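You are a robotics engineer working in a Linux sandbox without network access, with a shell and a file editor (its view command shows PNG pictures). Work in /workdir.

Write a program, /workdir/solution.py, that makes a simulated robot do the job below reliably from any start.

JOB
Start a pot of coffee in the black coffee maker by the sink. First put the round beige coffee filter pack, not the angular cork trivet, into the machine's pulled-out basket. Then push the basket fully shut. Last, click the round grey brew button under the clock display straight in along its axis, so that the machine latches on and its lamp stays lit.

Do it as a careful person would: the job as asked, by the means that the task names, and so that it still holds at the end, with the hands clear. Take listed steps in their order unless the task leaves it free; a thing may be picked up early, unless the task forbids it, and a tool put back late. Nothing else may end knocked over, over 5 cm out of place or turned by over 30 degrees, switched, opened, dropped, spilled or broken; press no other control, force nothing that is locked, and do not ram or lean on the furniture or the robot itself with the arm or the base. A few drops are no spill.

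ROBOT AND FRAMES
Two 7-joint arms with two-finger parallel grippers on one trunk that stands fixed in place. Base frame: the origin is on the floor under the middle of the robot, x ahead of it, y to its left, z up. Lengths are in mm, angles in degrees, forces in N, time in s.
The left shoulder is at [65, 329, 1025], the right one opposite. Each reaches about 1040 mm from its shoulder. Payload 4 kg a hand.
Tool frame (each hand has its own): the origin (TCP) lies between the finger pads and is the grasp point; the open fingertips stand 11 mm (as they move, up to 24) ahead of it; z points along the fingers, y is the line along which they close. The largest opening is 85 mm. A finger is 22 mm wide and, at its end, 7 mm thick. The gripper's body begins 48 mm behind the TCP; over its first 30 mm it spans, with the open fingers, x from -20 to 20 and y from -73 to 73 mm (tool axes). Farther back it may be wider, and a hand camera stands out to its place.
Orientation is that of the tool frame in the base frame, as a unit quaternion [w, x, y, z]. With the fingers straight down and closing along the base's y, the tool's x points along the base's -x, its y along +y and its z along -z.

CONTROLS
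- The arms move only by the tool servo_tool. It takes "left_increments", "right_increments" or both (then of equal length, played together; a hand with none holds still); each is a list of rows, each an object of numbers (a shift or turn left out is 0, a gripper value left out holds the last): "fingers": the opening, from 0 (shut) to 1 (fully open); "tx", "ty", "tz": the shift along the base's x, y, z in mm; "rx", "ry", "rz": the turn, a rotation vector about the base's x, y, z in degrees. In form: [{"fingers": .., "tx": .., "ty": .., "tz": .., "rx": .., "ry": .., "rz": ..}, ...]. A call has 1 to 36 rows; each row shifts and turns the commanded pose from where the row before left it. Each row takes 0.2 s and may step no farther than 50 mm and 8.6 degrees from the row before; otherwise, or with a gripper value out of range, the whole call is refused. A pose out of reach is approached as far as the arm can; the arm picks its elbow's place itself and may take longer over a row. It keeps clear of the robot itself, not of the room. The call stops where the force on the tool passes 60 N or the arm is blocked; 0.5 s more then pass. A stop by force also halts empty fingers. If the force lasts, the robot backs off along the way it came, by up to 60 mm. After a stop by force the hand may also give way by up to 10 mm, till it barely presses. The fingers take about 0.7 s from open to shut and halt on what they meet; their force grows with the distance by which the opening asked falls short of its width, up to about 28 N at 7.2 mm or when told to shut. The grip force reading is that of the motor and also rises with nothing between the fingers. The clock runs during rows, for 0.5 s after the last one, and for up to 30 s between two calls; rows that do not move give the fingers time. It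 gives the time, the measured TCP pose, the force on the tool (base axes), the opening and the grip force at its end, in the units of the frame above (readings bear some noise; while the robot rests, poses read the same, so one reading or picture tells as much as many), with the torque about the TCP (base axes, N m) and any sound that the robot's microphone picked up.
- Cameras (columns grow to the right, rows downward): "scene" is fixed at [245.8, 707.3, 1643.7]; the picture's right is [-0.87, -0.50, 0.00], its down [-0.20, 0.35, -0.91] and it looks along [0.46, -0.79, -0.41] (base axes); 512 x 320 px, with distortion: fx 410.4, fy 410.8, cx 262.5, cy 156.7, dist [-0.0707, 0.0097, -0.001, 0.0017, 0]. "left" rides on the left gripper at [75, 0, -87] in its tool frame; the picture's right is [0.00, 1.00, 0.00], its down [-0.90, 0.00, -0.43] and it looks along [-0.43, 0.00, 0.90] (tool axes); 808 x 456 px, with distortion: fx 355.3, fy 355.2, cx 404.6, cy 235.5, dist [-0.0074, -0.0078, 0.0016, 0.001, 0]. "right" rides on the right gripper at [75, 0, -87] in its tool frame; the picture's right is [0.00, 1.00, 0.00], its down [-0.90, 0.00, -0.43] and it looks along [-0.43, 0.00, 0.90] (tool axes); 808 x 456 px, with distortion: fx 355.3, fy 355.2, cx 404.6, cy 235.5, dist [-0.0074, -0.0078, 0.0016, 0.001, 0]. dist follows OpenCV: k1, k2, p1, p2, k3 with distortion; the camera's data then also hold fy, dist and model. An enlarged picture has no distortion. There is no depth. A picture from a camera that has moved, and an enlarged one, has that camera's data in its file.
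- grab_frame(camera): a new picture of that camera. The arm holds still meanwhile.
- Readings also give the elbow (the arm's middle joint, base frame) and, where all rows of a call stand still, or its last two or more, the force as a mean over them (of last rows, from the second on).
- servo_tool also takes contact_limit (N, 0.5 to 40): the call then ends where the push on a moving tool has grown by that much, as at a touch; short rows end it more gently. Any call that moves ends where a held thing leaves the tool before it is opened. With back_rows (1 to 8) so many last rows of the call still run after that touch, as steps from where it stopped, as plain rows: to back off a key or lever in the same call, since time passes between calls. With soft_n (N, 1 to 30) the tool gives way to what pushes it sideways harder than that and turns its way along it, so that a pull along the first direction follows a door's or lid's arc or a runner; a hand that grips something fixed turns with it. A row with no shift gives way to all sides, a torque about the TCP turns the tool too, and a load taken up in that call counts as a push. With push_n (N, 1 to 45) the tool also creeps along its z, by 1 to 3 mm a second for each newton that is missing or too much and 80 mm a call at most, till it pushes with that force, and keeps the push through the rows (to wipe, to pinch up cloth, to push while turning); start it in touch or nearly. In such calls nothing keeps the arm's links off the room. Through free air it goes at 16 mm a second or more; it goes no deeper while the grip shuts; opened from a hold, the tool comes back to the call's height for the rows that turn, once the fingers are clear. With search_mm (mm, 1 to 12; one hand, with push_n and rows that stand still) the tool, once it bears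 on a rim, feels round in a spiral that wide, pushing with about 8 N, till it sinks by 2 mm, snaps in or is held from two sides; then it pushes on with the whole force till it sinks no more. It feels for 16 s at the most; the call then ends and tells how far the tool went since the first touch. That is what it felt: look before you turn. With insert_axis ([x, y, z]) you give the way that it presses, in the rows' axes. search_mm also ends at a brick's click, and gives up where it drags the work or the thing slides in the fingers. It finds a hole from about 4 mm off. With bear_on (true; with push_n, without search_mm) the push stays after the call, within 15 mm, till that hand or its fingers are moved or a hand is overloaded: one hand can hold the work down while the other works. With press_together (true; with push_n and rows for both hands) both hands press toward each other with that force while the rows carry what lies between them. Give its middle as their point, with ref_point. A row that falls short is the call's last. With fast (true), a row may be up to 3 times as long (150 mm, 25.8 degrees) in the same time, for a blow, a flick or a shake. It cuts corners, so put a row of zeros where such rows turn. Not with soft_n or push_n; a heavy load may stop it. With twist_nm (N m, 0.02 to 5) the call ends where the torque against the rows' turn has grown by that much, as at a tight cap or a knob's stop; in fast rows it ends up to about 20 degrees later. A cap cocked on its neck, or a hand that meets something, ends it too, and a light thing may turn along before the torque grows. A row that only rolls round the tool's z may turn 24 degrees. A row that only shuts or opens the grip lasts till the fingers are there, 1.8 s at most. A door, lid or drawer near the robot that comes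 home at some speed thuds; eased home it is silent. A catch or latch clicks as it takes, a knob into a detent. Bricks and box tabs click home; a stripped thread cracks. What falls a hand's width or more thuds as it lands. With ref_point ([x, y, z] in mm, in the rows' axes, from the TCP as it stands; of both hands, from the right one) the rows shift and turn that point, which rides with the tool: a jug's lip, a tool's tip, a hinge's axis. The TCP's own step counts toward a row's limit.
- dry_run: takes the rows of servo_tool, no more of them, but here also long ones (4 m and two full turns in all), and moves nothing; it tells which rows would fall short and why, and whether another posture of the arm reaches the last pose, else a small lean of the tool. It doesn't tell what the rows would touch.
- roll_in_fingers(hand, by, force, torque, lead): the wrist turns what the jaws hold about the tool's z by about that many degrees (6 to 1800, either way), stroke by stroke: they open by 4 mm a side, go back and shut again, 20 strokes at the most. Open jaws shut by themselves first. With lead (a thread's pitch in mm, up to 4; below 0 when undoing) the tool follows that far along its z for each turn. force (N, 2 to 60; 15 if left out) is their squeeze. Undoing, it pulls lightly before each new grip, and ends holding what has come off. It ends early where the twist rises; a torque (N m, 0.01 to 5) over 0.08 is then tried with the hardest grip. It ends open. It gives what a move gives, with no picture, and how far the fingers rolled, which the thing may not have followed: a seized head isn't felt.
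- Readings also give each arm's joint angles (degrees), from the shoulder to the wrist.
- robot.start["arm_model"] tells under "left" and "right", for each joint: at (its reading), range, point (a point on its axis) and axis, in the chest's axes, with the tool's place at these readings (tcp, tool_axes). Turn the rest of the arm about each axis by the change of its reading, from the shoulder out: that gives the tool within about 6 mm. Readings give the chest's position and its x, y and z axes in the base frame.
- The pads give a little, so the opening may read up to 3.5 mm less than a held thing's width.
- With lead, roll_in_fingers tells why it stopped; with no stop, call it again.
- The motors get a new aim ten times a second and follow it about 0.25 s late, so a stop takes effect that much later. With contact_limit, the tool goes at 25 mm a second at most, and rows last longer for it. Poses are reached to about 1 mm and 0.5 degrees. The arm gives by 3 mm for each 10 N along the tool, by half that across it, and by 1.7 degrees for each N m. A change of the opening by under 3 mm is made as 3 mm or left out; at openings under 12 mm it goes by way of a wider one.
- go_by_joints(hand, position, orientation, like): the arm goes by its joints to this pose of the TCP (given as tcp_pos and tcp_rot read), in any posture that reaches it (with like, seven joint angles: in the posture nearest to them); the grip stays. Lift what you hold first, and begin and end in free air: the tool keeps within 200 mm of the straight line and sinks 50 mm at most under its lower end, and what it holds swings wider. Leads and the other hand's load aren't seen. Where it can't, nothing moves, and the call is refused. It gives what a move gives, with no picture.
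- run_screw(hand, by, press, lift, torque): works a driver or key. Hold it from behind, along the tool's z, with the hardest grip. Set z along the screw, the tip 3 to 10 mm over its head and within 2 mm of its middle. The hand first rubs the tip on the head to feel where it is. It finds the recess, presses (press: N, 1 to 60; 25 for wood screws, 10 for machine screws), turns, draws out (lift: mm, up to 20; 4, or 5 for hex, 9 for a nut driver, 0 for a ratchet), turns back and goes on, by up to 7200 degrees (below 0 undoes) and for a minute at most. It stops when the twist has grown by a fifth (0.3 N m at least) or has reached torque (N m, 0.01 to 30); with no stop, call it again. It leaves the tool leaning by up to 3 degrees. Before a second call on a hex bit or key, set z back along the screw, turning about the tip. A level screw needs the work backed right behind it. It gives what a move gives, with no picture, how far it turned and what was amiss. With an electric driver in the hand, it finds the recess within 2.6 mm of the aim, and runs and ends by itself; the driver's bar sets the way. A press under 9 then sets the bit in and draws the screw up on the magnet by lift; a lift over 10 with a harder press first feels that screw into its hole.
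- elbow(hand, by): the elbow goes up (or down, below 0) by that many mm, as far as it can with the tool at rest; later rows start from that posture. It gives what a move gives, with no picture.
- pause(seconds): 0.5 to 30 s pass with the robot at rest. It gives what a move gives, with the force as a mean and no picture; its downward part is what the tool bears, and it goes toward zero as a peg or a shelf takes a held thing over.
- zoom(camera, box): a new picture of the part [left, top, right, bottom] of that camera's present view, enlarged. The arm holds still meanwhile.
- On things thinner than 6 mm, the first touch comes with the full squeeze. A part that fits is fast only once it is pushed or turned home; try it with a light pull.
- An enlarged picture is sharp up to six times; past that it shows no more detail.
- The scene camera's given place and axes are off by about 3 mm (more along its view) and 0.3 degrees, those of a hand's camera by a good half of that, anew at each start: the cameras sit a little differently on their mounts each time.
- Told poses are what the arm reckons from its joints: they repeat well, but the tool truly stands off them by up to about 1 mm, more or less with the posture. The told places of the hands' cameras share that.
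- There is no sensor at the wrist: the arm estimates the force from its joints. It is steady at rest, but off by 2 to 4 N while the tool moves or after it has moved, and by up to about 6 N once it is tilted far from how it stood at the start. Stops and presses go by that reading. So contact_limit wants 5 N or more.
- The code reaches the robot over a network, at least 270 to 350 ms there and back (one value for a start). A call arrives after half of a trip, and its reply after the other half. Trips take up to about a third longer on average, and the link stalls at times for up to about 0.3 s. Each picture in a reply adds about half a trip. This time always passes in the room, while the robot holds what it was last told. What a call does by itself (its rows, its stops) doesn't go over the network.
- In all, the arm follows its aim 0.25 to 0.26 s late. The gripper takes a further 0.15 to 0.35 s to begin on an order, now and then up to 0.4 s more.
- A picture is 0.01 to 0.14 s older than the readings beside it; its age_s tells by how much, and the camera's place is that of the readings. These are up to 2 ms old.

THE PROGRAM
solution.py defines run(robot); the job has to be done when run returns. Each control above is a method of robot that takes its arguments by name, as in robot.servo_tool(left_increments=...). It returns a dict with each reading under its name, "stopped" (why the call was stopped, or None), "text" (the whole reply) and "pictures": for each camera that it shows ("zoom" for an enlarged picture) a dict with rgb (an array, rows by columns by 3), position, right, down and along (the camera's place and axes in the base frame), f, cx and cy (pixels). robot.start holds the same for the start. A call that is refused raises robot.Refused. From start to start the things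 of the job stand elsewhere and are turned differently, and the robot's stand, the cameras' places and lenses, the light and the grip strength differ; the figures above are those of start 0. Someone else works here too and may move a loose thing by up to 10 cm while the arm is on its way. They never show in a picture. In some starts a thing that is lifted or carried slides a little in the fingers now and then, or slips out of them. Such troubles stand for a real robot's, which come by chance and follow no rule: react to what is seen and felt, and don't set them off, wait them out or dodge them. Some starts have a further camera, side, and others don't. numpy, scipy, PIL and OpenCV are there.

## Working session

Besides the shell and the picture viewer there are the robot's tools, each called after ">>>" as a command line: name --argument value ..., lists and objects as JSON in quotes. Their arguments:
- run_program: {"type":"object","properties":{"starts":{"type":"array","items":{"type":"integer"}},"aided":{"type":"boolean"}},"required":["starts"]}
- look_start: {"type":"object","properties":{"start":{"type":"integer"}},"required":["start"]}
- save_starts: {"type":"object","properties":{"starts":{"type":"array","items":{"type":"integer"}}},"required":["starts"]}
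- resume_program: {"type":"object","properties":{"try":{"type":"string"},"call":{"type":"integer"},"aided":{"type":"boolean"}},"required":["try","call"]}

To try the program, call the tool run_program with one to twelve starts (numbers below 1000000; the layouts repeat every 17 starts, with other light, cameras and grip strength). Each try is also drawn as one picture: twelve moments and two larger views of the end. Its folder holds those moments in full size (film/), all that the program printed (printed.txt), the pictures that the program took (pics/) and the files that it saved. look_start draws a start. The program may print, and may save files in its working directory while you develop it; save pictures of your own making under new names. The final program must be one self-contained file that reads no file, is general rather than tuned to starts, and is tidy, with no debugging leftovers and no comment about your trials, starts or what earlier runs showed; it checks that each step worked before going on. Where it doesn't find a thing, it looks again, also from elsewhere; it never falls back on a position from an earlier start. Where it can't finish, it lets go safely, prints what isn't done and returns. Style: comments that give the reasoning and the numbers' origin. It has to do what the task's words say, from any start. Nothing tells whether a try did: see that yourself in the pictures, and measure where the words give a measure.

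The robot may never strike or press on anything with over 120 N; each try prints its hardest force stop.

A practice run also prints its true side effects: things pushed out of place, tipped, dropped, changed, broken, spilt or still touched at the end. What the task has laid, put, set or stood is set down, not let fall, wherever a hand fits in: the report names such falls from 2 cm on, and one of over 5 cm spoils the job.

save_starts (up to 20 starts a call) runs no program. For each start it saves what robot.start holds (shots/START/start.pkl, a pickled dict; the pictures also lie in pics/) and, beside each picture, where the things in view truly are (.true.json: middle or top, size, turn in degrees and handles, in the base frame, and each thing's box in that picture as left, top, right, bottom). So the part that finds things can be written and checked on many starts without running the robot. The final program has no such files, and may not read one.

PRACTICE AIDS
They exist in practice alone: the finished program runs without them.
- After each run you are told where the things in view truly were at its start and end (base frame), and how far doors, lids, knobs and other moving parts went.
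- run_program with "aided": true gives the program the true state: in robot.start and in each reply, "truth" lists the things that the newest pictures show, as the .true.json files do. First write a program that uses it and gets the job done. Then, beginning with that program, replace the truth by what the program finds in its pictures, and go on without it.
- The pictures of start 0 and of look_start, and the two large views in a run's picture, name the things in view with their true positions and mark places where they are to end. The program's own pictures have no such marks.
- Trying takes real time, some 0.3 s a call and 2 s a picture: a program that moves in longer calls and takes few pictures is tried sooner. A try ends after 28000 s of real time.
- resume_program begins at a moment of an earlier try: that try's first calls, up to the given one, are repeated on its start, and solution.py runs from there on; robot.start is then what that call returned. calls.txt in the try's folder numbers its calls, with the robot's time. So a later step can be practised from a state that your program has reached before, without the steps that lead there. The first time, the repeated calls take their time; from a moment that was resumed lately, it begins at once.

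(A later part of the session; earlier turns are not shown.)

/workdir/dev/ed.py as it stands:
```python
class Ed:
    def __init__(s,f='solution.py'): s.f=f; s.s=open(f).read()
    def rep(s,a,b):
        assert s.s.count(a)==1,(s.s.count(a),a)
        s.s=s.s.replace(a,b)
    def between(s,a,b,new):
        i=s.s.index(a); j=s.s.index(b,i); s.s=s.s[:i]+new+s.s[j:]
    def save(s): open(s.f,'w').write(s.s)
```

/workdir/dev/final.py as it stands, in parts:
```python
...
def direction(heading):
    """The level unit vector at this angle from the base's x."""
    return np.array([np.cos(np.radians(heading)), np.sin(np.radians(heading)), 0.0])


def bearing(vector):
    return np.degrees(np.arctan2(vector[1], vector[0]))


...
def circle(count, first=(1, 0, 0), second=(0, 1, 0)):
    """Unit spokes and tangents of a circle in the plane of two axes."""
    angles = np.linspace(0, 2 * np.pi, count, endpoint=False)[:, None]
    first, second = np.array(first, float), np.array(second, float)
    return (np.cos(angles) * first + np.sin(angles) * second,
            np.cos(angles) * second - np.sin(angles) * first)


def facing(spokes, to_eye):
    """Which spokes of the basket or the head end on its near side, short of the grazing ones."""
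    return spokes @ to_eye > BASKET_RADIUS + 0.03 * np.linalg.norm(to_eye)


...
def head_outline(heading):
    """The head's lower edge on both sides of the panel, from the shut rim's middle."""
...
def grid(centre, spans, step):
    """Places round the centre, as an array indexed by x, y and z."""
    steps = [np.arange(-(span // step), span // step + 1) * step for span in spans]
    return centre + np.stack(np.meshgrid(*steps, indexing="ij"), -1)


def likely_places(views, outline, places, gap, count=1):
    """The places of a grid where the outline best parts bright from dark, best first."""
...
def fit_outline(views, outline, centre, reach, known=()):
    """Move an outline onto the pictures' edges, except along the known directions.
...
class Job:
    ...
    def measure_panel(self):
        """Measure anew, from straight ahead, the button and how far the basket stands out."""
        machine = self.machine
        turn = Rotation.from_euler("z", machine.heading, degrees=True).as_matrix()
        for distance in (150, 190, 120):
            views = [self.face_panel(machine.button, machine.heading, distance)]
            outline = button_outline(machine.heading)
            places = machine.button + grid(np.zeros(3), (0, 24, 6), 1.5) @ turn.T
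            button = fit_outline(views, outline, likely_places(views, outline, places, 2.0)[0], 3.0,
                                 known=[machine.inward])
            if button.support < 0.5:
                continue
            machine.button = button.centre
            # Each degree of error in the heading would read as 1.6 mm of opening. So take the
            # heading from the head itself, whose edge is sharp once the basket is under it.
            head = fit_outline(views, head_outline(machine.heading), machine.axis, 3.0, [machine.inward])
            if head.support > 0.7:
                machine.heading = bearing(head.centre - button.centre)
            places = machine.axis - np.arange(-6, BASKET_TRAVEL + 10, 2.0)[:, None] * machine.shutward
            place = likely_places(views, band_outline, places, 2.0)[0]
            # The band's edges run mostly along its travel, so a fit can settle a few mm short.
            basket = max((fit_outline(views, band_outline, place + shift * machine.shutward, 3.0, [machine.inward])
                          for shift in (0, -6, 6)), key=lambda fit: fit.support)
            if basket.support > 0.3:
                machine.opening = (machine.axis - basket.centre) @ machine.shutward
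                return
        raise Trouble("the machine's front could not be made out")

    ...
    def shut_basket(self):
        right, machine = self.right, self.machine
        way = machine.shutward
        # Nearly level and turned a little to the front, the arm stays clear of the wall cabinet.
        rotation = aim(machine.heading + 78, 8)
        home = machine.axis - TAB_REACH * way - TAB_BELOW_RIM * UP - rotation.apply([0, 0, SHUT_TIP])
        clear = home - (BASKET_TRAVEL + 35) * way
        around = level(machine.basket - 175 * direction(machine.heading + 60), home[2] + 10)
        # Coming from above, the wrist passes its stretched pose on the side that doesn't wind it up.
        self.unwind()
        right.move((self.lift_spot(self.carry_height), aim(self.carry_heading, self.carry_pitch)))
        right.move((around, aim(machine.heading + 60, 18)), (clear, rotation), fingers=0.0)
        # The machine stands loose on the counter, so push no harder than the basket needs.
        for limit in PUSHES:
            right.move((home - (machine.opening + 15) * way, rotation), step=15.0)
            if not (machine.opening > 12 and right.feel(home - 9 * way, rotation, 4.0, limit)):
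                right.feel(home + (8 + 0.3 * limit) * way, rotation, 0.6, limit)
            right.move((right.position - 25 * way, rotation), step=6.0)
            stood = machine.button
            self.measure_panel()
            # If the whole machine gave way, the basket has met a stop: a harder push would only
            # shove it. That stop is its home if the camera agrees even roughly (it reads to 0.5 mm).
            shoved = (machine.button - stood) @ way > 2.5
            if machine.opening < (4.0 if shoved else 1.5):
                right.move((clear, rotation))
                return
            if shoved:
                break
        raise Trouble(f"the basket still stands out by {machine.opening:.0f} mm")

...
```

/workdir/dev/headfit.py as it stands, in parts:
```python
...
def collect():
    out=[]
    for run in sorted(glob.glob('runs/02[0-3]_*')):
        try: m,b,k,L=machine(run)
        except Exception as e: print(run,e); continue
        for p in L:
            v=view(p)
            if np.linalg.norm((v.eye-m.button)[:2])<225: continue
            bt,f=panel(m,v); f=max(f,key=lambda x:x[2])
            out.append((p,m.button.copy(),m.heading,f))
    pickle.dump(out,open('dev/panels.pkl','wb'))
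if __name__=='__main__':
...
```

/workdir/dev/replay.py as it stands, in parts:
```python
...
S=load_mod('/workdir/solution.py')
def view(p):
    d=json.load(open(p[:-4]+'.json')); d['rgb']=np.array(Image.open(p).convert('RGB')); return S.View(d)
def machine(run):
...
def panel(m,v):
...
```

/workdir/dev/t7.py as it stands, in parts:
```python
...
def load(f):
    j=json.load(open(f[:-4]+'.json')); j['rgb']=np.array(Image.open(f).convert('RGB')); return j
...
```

>>> run_program --starts '[2056,400019]' --aided true

```text
start 2056: the program ran to its end; ended at 135 s after 80 calls; force stops 0; side effects: none; picture: runs/024_start2056/film.png
truly, at the start (base frame, mm): coffee filter pack middle [762.0, -148.0, 930.0], turned 74.0 degrees; inside of the coffee filter basket top [834.0, -102.0, 1124.0], turned -123.0 degrees; coffee filter basket middle [829.0, -109.0, 1131.0], slid to 140.0 (shut 0.0, open 140.0); tap spout middle [708.0, -589.0, 1002.0], turned to 0.0 degrees (shut 0.0, open 80.0); toilet door middle [573.0, 651.0, 896.0], turned to 0.0 degrees (shut 0.0, open 100.0); hot tap middle [797.0, -631.0, 969.0], turned to 0.0 degrees (shut 0.0, open 120.0)
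truly, at the end (base frame, mm): coffee filter pack middle [762.0, -148.0, 930.0], turned 74.0 degrees; coffee filter basket middle [906.0, 9.0, 1131.0], slid to 0.0 (shut 0.0, open 140.0); brew button middle [832.0, 66.0, 1169.0], slid to -0.0 (shut 0.0, open 3.0); coffee maker lid middle [907.0, 15.0, 1243.0], turned to 0.0 degrees (shut 0.0, open 130.0); coffee maker middle [938.0, -3.0, 1078.0], turned -123.0 degrees; coffee carafe middle [902.0, 42.0, 1029.0], turned -73.0 degrees; cork trivet middle [966.0, -232.0, 926.0], turned -110.0 degrees; coffee maker cord middle [1158.0, -89.0, 927.0]; top sink drawer middle [891.0, -54.0, 716.0], slid to 0.0 (shut 0.0, open 352.0); teak pot stand middle [1177.0, -287.0, 936.0], turned -118.0 degrees; teak pot stand middle [1181.0, -283.0, 925.0], turned -123.0 degrees
truly, parts that move: coffee filter basket slides from 0 (shut) to 140 (open) mm: 140 at the start, -0 to 140 on the way, 0 at the end; tap spout turns from 0 (shut) to 80 (open) degrees: 0 at the start, 0 to 0 on the way, 0 at the end; toilet door turns from 0 (shut) to 100 (open) degrees: 0 at the start, 0 to 0 on the way, 0 at the end; hot tap turns from 0 (shut) to 120 (open) degrees: 0 at the start, 0 to 0 on the way, 0 at the end; coffee maker lid turns from 0 (shut) to 130 (open) degrees: 0 at the start, 0 to 0 on the way, 0 at the end; brew button slides from 0 (shut) to 3 (open) mm: -0 at the start, -0 to -0 on the way, -0 at the end; top sink drawer slides from 0 (shut) to 352 (open) mm: 0 at the start, 0 to 0 on the way, 0 at the end
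heading -31.80316206270809
60 read 59.6 heading -31.8 {'name': 'coffee filter basket', 'centre': [874.0, -39.0, 1131.0], 'handles': [[826.0, -113.0, 1139.0]], 'moves': 'slides', 'axis': [-0.54, -0.84, 0.0], 'now': 57.3, 'shut_open': [0.0, 140.0]}
30 read 29.9 heading -31.8 {'name': 'coffee filter basket', 'centre': [890.0, -15.0, 1131.0], 'handles': [[842.0, -89.0, 1139.0]], 'moves': 'slides', 'axis': [-0.54, -0.84, 0.0], 'now': 28.8, 'shut_open': [0.0, 140.0]}
18 read 19.1 heading -31.8 {'name': 'coffee filter basket', 'centre': [896.0, -6.0, 1131.0], 'handles': [[848.0, -80.0, 1139.0]], 'moves': 'slides', 'axis': [-0.54, -0.84, 0.0], 'now': 17.1, 'shut_open': [0.0, 140.0]}
13 read 6.7 heading -31.8 {'name': 'coffee filter basket', 'centre': [900.0, 0.0, 1131.0], 'handles': [[852.0, -74.0, 1139.0]], 'moves': 'slides', 'axis': [-0.54, -0.84, 0.0], 'now': 10.6, 'shut_open': [0.0, 140.0]}
10 read 10.2 heading -31.8 {'name': 'coffee filter basket', 'centre': [901.0, 2.0, 1131.0], 'handles': [[853.0, -72.0, 1139.0]], 'moves': 'slides', 'axis': [-0.54, -0.84, 0.0], 'now': 8.0, 'shut_open': [0.0, 140.0]}
8 read 1.7 heading -34.2 {'name': 'coffee filter basket', 'centre': [902.0, 3.0, 1131.0], 'handles': [[854.0, -71.0, 1139.0]], 'moves': 'slides', 'axis': [-0.54, -0.84, 0.0], 'now': 7.0, 'shut_open': [0.0, 140.0]}
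6.5 read 3.7 heading -33.7 {'name': 'coffee filter basket', 'centre': [903.0, 4.0, 1131.0], 'handles': [[855.0, -70.0, 1139.0]], 'moves': 'slides', 'axis': [-0.54, -0.84, 0.0], 'now': 5.3, 'shut_open': [0.0, 140.0]}
5 read 2.5 heading -33.6 {'name': 'coffee filter basket', 'centre': [903.0, 5.0, 1131.0], 'handles': [[855.0, -68.0, 1139.0]], 'moves': 'slides', 'axis': [-0.54, -0.84, 0.0], 'now': 3.8, 'shut_open': [0.0, 140.0]}
3.5 read 2.2 heading -33.5 {'name': 'coffee filter basket', 'centre': [904.0, 6.0, 1131.0], 'handles': [[856.0, -68.0, 1139.0]], 'moves': 'slides', 'axis': [-0.54, -0.84, 0.0], 'now': 3.3, 'shut_open': [0.0, 140.0]}
2 read 0.2 heading -33.2 {'name': 'coffee filter basket', 'centre': [905.0, 8.0, 1131.0], 'handles': [[857.0, -66.0, 1139.0]], 'moves': 'slides', 'axis': [-0.54, -0.84, 0.0], 'now': 0.6, 'shut_open': [0.0, 140.0]}
0 read -0.0 heading -33.1 {'name': 'coffee filter basket', 'centre': [906.0, 9.0, 1131.0], 'handles': [[857.0, -65.0, 1139.0]], 'moves': 'slides', 'axis': [-0.54, -0.84, 0.0], 'now': 0.0, 'shut_open': [0.0, 140.0]}

start 400019: the program ran to its end; ended at 138 s after 80 calls; force stops 0; side effects: none; picture: runs/024_start400019/film.png
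truly, at the start (base frame, mm): coffee filter pack middle [716.0, -128.0, 931.0], turned -44.0 degrees; inside of the coffee filter basket top [834.0, -173.0, 1124.0], turned -123.0 degrees; coffee filter basket middle [829.0, -179.0, 1131.0], slid to 140.0 (shut 0.0, open 140.0); brew button middle [832.0, -5.0, 1169.0], slid to -0.0 (shut 0.0, open 3.0); toilet door middle [573.0, 580.0, 896.0], turned to 0.0 degrees (shut 0.0, open 100.0); tap spout middle [708.0, -660.0, 1002.0], turned to 0.0 degrees (shut 0.0, open 80.0)
truly, at the end (base frame, mm): coffee filter pack middle [716.0, -128.0, 931.0], turned -44.0 degrees; coffee filter basket middle [906.0, -62.0, 1131.0], slid to 0.0 (shut 0.0, open 140.0); brew button middle [832.0, -5.0, 1169.0], slid to -0.0 (shut 0.0, open 3.0); coffee maker lid middle [907.0, -56.0, 1243.0], turned to 0.0 degrees (shut 0.0, open 130.0); coffee maker middle [938.0, -74.0, 1078.0], turned -123.0 degrees; coffee carafe middle [902.0, -29.0, 1029.0], turned -73.0 degrees; cork trivet middle [966.0, -302.0, 926.0], turned -110.0 degrees; coffee maker cord middle [1158.0, -160.0, 927.0]; top sink drawer middle [891.0, -124.0, 716.0], slid to 0.0 (shut 0.0, open 352.0); teak pot stand middle [1177.0, -358.0, 936.0], turned -118.0 degrees
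truly, parts that move: coffee filter basket slides from 0 (shut) to 140 (open) mm: 140 at the start, -0 to 140 on the way, 0 at the end; brew button slides from 0 (shut) to 3 (open) mm: -0 at the start, -0 to -0 on the way, -0 at the end; toilet door turns from 0 (shut) to 100 (open) degrees: 0 at the start, 0 to 0 on the way, 0 at the end; tap spout turns from 0 (shut) to 80 (open) degrees: 0 at the start, 0 to 0 on the way, 0 at the end; coffee maker lid turns from 0 (shut) to 130 (open) degrees: 0 at the start, 0 to 0 on the way, 0 at the end; hot tap turns from 0 (shut) to 120 (open) degrees: 0 at the start, 0 to 0 on the way, 0 at the end; top sink drawer slides from 0 (shut) to 352 (open) mm: 0 at the start, 0 to 0 on the way, 0 at the end
heading -33.672440366023054
60 read 53.4 heading -33.9 {'name': 'coffee filter basket', 'centre': [876.0, -108.0, 1131.0], 'handles': [[827.0, -182.0, 1139.0]], 'moves': 'slides', 'axis': [-0.54, -0.84, 0.0], 'now': 55.0, 'shut_open': [0.0, 140.0]}
30 read 25.3 heading -34.1 {'name': 'coffee filter basket', 'centre': [891.0, -85.0, 1131.0], 'handles': [[843.0, -159.0, 1139.0]], 'moves': 'slides', 'axis': [-0.54, -0.84, 0.0], 'now': 27.3, 'shut_open': [0.0, 140.0]}
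18 read 13.3 heading -34.3 {'name': 'coffee filter basket', 'centre': [897.0, -75.0, 1131.0], 'handles': [[849.0, -149.0, 1139.0]], 'moves': 'slides', 'axis': [-0.54, -0.84, 0.0], 'now': 15.6, 'shut_open': [0.0, 140.0]}
13 read 8.4 heading -34.4 {'name': 'coffee filter basket', 'centre': [899.0, -71.0, 1131.0], 'handles': [[851.0, -145.0, 1139.0]], 'moves': 'slides', 'axis': [-0.54, -0.84, 0.0], 'now': 11.2, 'shut_open': [0.0, 140.0]}
10 read 5.1 heading -34.2 {'name': 'coffee filter basket', 'centre': [902.0, -68.0, 1131.0], 'handles': [[853.0, -142.0, 1139.0]], 'moves': 'slides', 'axis': [-0.54, -0.84, 0.0], 'now': 7.3, 'shut_open': [0.0, 140.0]}
8 read 4.3 heading -33.9 {'name': 'coffee filter basket', 'centre': [902.0, -67.0, 1131.0], 'handles': [[854.0, -141.0, 1139.0]], 'moves': 'slides', 'axis': [-0.54, -0.84, 0.0], 'now': 5.6, 'shut_open': [0.0, 140.0]}
6.5 read 3.8 heading -33.7 {'name': 'coffee filter basket', 'centre': [903.0, -66.0, 1131.0], 'handles': [[855.0, -140.0, 1139.0]], 'moves': 'slides', 'axis': [-0.54, -0.84, 0.0], 'now': 4.8, 'shut_open': [0.0, 140.0]}
5 read 1.7 heading -33.4 {'name': 'coffee filter basket', 'centre': [904.0, -64.0, 1131.0], 'handles': [[856.0, -138.0, 1139.0]], 'moves': 'slides', 'axis': [-0.54, -0.84, 0.0], 'now': 2.3, 'shut_open': [0.0, 140.0]}
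3.5 read 1.1 heading -33.5 {'name': 'coffee filter basket', 'centre': [905.0, -63.0, 1131.0], 'handles': [[857.0, -137.0, 1139.0]], 'moves': 'slides', 'axis': [-0.54, -0.84, 0.0], 'now': 1.7, 'shut_open': [0.0, 140.0]}
2 read 0.1 heading -33.1 {'name': 'coffee filter basket', 'centre': [906.0, -62.0, 1131.0], 'handles': [[857.0, -136.0, 1139.0]], 'moves': 'slides', 'axis': [-0.54, -0.84, 0.0], 'now': 0.0, 'shut_open': [0.0, 140.0]}
0 read 0.0 heading -33.2 {'name': 'coffee filter basket', 'centre': [906.0, -62.0, 1131.0], 'handles': [[857.0, -136.0, 1139.0]], 'moves': 'slides', 'axis': [-0.54, -0.84, 0.0], 'now': 0.0, 'shut_open': [0.0, 140.0]}
```

```bash
cd /workdir && cp dev/final.py solution.py && cat > dev/gaps.py <<'EOF'
import sys; sys.path.insert(0,'dev')
from replay import *
import pickle, re, cv2, util
np.set_printoptions(precision=1,suppress=True,legacy='1.25',linewidth=200)
cases=[]
for run in sorted(glob.glob('runs/024_*')):
    m,b,k,L=machine(run)
    now=[float(x) for x in re.findall(r"'now': ([-\d.]+)",open(run+'/printed.txt').read())]
    L=L[::2]; assert len(L)==len(now),(len(L),len(now))
    for p,n in zip(L,now):
        bt,f=panel(m,view(p)); cases.append((p,m.button.copy(),m.heading,n))
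for p,button,h,f in pickle.load(open('dev/panels.pkl','rb')):
    if f[0]<20: cases.append((p,button,h,0.0))
    elif f[0]>130: cases.append((p,button,h,140.0))
pickle.dump(cases,open('dev/gaps.pkl','wb'))
ims=[]
for p,button,h,n in [cases[i] for i in (2,3,5,7,8,10)]:
    c=util.load(p); x0,y0,x1,y1=305,160,545,240
    im=np.clip((c['rgb'][y0:y1,x0:x1]/255.)**.6*255,0,255).astype(np.uint8)
    im=cv2.resize(im,None,fx=3.3,fy=3.3,interpolation=cv2.INTER_CUBIC); cv2.putText(im,str(n),(5,20),0,.7,(0,255,0),2); ims.append(im)
util.grid(ims,'dev/gaps.png')
EOF
python dev/gaps.py && cat > dev/gapfit.py <<'EOF'
import sys; sys.path.insert(0,'dev')
from replay import *
import pickle
np.set_printoptions(precision=1,suppress=True,legacy='1.25',linewidth=200)
cases=pickle.load(open('dev/gaps.pkl','rb')); views=[view(c[0]) for c in cases]
UP=S.UP
def lower(to_eye):
    spokes,tangents=S.circle(180); near=S.facing(spokes,to_eye)
    return S.BASKET_RADIUS*spokes[near]-S.BAND_HEIGHT*UP,tangents[near],np.tile(-UP,(near.sum(),1))
truth=np.array([c[3] for c in cases])
print('truth',truth[:22])
for hname in ('free','fixz'):
  for bname,outl,fz in (('both',S.band_outline,0),('bothz',S.band_outline,1),('lower',lower,0),('lowerz',lower,1)):
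    out=[];sup=[];hs=[];hh=[]
    for (p,button,h,n),v in zip(cases,views):
        axis=button+94*S.direction(h)-15.3*UP
        head=S.fit_outline([v],S.head_outline(h),axis,3.0,[S.direction(h)]+([UP] if hname=='fixz' else []))
        hs.append(head.support)
        if head.support>.7: h=S.bearing(head.centre-button)
        hh.append(h)
        axis=button+94*S.direction(h)-15.3*UP; sh=S.direction(h+90)
        places=axis-np.arange(-6,150,2.0)[:,None]*sh
        place=S.likely_places([v],outl,places,2.0)[0]
        b=max((S.fit_outline([v],outl,place+s*sh,3.0,[S.direction(h)]+([UP] if fz else [])) for s in (0,-6,6)),key=lambda f:f.support)
        out.append((axis-b.centre)@sh); sup.append(b.support)
    e=np.array(out)-truth; sup=np.array(sup); z=truth==0; o=truth==140
    print(hname,bname,'err',e[:22],'| shut',e[z].min().round(1),e[z].max().round(1),sup[z].min().round(2),'| open',e[o].min().round(1),e[o].max().round(1),sup[o].min().round(2))
  print('   head support',(np.array(hs[:22])*100).astype(int),'open max',np.array(hs)[o].max().round(2),'shut min',np.array(hs)[z].min().round(2)); print('   heading',np.array(hh[:22]))
EOF
python dev/gapfit.py
```

```text
truth [57.3 28.8 17.1 10.6  8.   7.   5.3  3.8  3.3  0.6  0.  55.  27.3 15.6 11.2  7.3  5.6  4.8  2.3  1.7  0.   0. ]
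free both err [ 2.3  1.1  2.  -3.9  2.2 -5.3 -1.6 -1.2 -1.  -0.4 -0.  -1.6 -2.1 -2.3 -2.7 -2.1 -1.3 -1.  -0.5 -0.7  0.1  0. ] | shut -0.2 0.3 0.68 | open -1.2 2.1 0.66
free bothz err [-2.6  0.2  1.3 -3.9  2.8 -1.8 -1.4 -0.6 -0.8 -0.3  0.1 -1.8 -2.3 -2.3 -3.2 -1.8 -1.2 -1.1 -0.2 -0.7  0.2 -0.2] | shut -0.3 0.5 0.65 | open -1.1 2.1 0.61
free lower err [ 0.6  1.   1.5  2.3  2.2 -1.7 -1.4 -1.  -1.  -0.1  0.  -2.3 -2.6 -2.7 -3.  -2.4 -1.5 -1.3 -0.4 -0.6  0.2 -0.1] | shut -0.5 0.8 0.6 | open -1.9 1.3 0.64
free lowerz err [-1.5  0.3  1.1  2.3  2.2 -1.5 -1.3 -0.9 -0.9 -0.1  0.  -2.3 -2.6 -2.7 -3.  -2.4 -1.5 -1.3 -0.5 -0.5  0.2 -0.1] | shut -0.3 1.4 0.61 | open -2.2 0.7 0.63
   head support [58 58 60 68 65 70 75 79 79 89 91 72 79 72 72 75 77 79 85 87 95 95] open max 0.62 shut min 0.87
   heading [-31.8 -31.8 -31.8 -31.8 -31.8 -34.2 -33.7 -33.6 -33.5 -33.2 -33.1 -33.9 -34.1 -34.3 -34.4 -34.2 -33.9 -33.7 -33.4 -33.5 -33.1 -33.1]
fixz both err [ 2.3  1.1  2.  -3.9  2.2 -1.7 -1.6 -1.3 -0.9 -0.4 -0.2 -1.4 -1.9 -1.6 -2.3 -1.7 -0.9 -1.  -0.6 -0.7  0.1 -0. ] | shut -0.5 0.4 0.68 | open -1.2 2.1 0.66
fixz bothz err [-2.6  0.2  1.3 -3.9  2.8 -1.3 -1.4 -0.7 -0.6 -0.3 -0.1 -1.5 -2.  -1.6 -2.8 -1.4 -0.8 -1.1 -0.3 -0.7  0.1 -0.3] | shut -0.4 0.5 0.66 | open -1.1 2.1 0.61
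fixz lower err [ 0.6  1.   1.5  2.3  2.2 -1.4 -1.4 -1.1 -0.9 -0.1 -0.1 -1.9 -2.2 -2.  -2.6 -1.9 -1.2 -1.3 -0.4 -0.6  0.2 -0.2] | shut -0.5 0.9 0.6 | open -1.9 1.3 0.64
fixz lowerz err [-1.5  0.3  1.1  2.3  2.2 -1.3 -1.3 -1.  -0.8 -0.1 -0.1 -1.9 -2.2 -2.  -2.5 -1.8 -1.1 -1.3 -0.5 -0.5  0.2 -0.2] | shut -0.4 1.5 0.61 | open -2.2 0.7 0.63
   head support [58 54 56 68 65 70 72 79 79 87 91 72 75 70 72 72 77 77 85 87 95 93] open max 0.58 shut min 0.87
   heading [-31.8 -31.8 -31.8 -31.8 -31.8 -34.1 -33.7 -33.6 -33.5 -33.3 -33.2 -33.7 -33.9 -33.8 -34.1 -33.9 -33.7 -33.7 -33.4 -33.5 -33.1 -33.1]
```

View /workdir/dev/gaps.png

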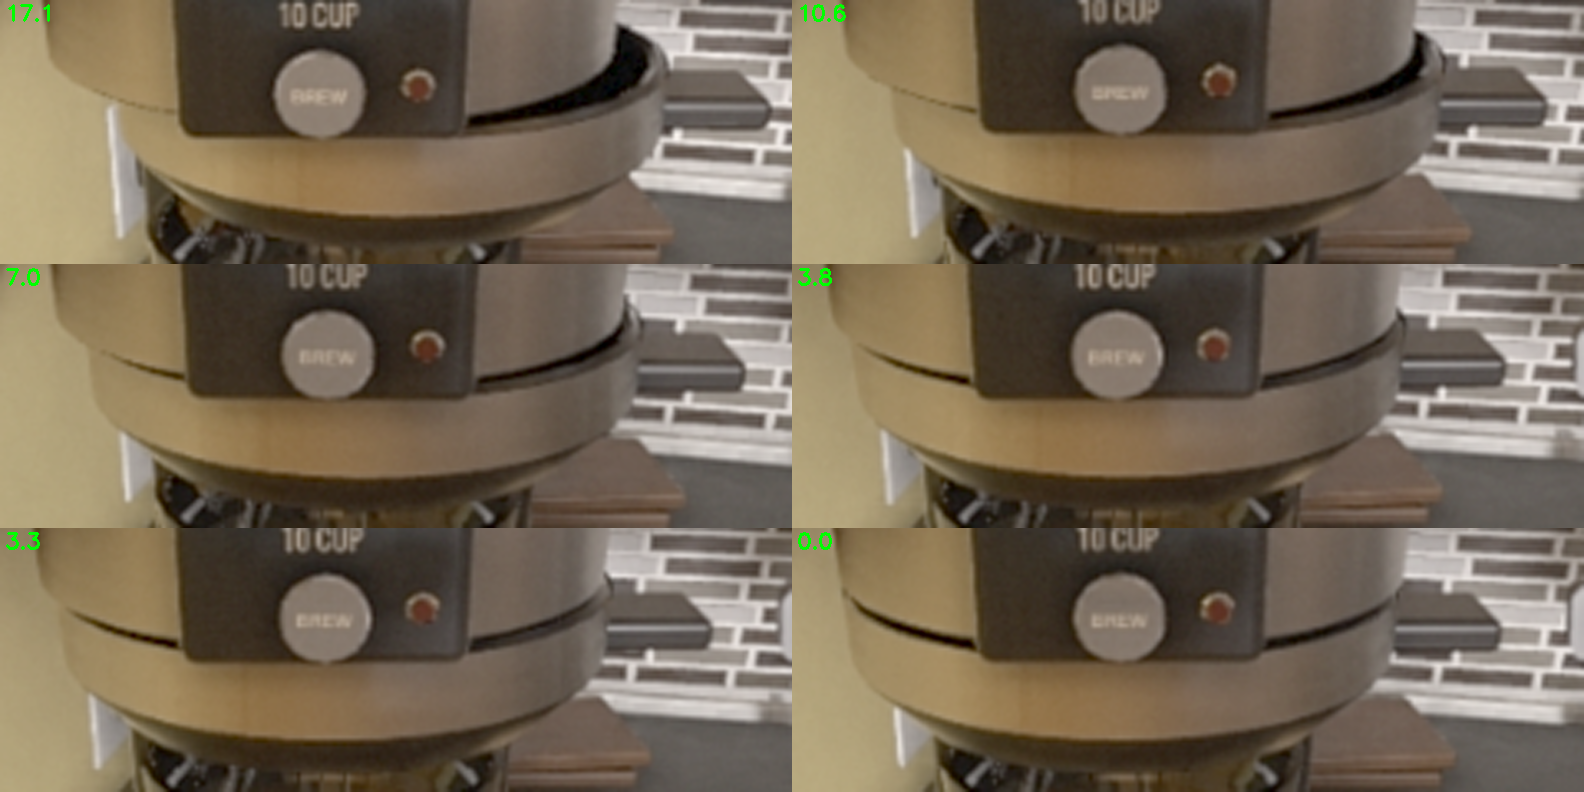

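```bash
cd /workdir && cp dev/final.py solution.py && python - <<'EOF'
import sys; sys.path.insert(0,'dev')
from ed import Ed
e=Ed()
e.rep('''            # Each degree of error in the heading would read as 1.6 mm of opening. So take the
            # heading from the head itself, whose edge is sharp once the basket is under it.
            head = fit_outline(views, head_outline(machine.heading), machine.axis, 3.0, [machine.inward])
''','''            # The button fixes the depth and height of head and basket; only their sideways places are free.
            known = [machine.inward, UP]
            # Each degree of error in the heading would read as 1.6 mm of opening. So take the
            # heading from the head itself, whose edge is sharp once the basket is under it.
            head = fit_outline(views, head_outline(machine.heading), machine.axis, 3.0, known)
''')
e.rep('''place + shift * machine.shutward, 3.0, [machine.inward])''','''place + shift * machine.shutward, 3.0, known)''')
e.rep('''            # If the whole machine gave way, the basket has met a stop: a harder push would only
            # shove it. That stop is its home if the camera agrees even roughly (it reads to 0.5 mm).
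            shoved = (machine.button - stood) @ way > 2.5
            if machine.opening < (4.0 if shoved else 1.5):
''','''            # A shut basket reads within 0.5 mm of zero. If the whole machine gave way, the basket
            # is against a stop: a harder push is of no use, and rough agreement shows that it is home.
            shoved = (machine.button - stood) @ way > 2.5
            if machine.opening < (3.0 if shoved else 1.5):
''')
e.save()
EOF
cp solution.py dev/final.py; diff dev/sol_v6.py solution.py; awk 'length>115{print FNR": "length}' solution.py; python -c "import solution"
```

```text
25c25,27
< BASKET_RADIUS = 78.0
---
> BASKET_RADIUS = 78.0            # also that of the head's lower edge
> SEAM = 2.5                      # the dark gap between that edge and the rim
> PANEL_HALF_WIDTH = 36.0
147a150,154
> def facing(spokes, to_eye):
>     """Which spokes of the basket or the head end on its near side, short of the grazing ones."""
>     return spokes @ to_eye > BASKET_RADIUS + 0.03 * np.linalg.norm(to_eye)
> 
> 
161c168
<     near = spokes @ to_eye > BASKET_RADIUS + 0.03 * np.linalg.norm(to_eye)
---
>     near = facing(spokes, to_eye)
166a174,184
> def head_outline(heading):
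>     """The head's lower edge on both sides of the panel, from the shut rim's middle."""
>     spokes, tangents = circle(180)
>     beside = np.abs(BASKET_RADIUS * spokes @ direction(heading + 90)) > PANEL_HALF_WIDTH
> 
>     def outline(to_eye):
>         seen = beside & facing(spokes, to_eye)
>         return BASKET_RADIUS * spokes[seen] + SEAM * UP, tangents[seen], np.tile(-UP, (seen.sum(), 1))
>     return outline
> 
> 
285,286d302
<         self.inward = direction(self.heading)
<         self.shutward = direction(self.heading + 90)
289a306,313
>     def inward(self):
>         return direction(self.heading)
> 
>     @property
>     def shutward(self):
>         return direction(self.heading + 90)
> 
>     @property
478a503,509
>             # The button fixes the depth and height of head and basket; only their sideways places are free.
>             known = [machine.inward, UP]
>             # Each degree of error in the heading would read as 1.6 mm of opening. So take the
>             # heading from the head itself, whose edge is sharp once the basket is under it.
>             head = fit_outline(views, head_outline(machine.heading), machine.axis, 3.0, known)
>             if head.support > 0.7:
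>                 machine.heading = bearing(head.centre - button.centre)
482c513
<             basket = max((fit_outline(views, band_outline, place + shift * machine.shutward, 3.0, [machine.inward])
---
>             basket = max((fit_outline(views, band_outline, place + shift * machine.shutward, 3.0, known)
763a795
>             stood = machine.button
765,766c797,800
<             # The band's place is measured to about 1.5 mm.
<             if machine.opening < 2.0:
---
>             # A shut basket reads within 0.5 mm of zero. If the whole machine gave way, the basket
>             # is against a stop: a harder push is of no use, and rough agreement shows that it is home.
>             shoved = (machine.button - stood) @ way > 2.5
>             if machine.opening < (3.0 if shoved else 1.5):
768a803,804
>             if shoved:
>                 break
```

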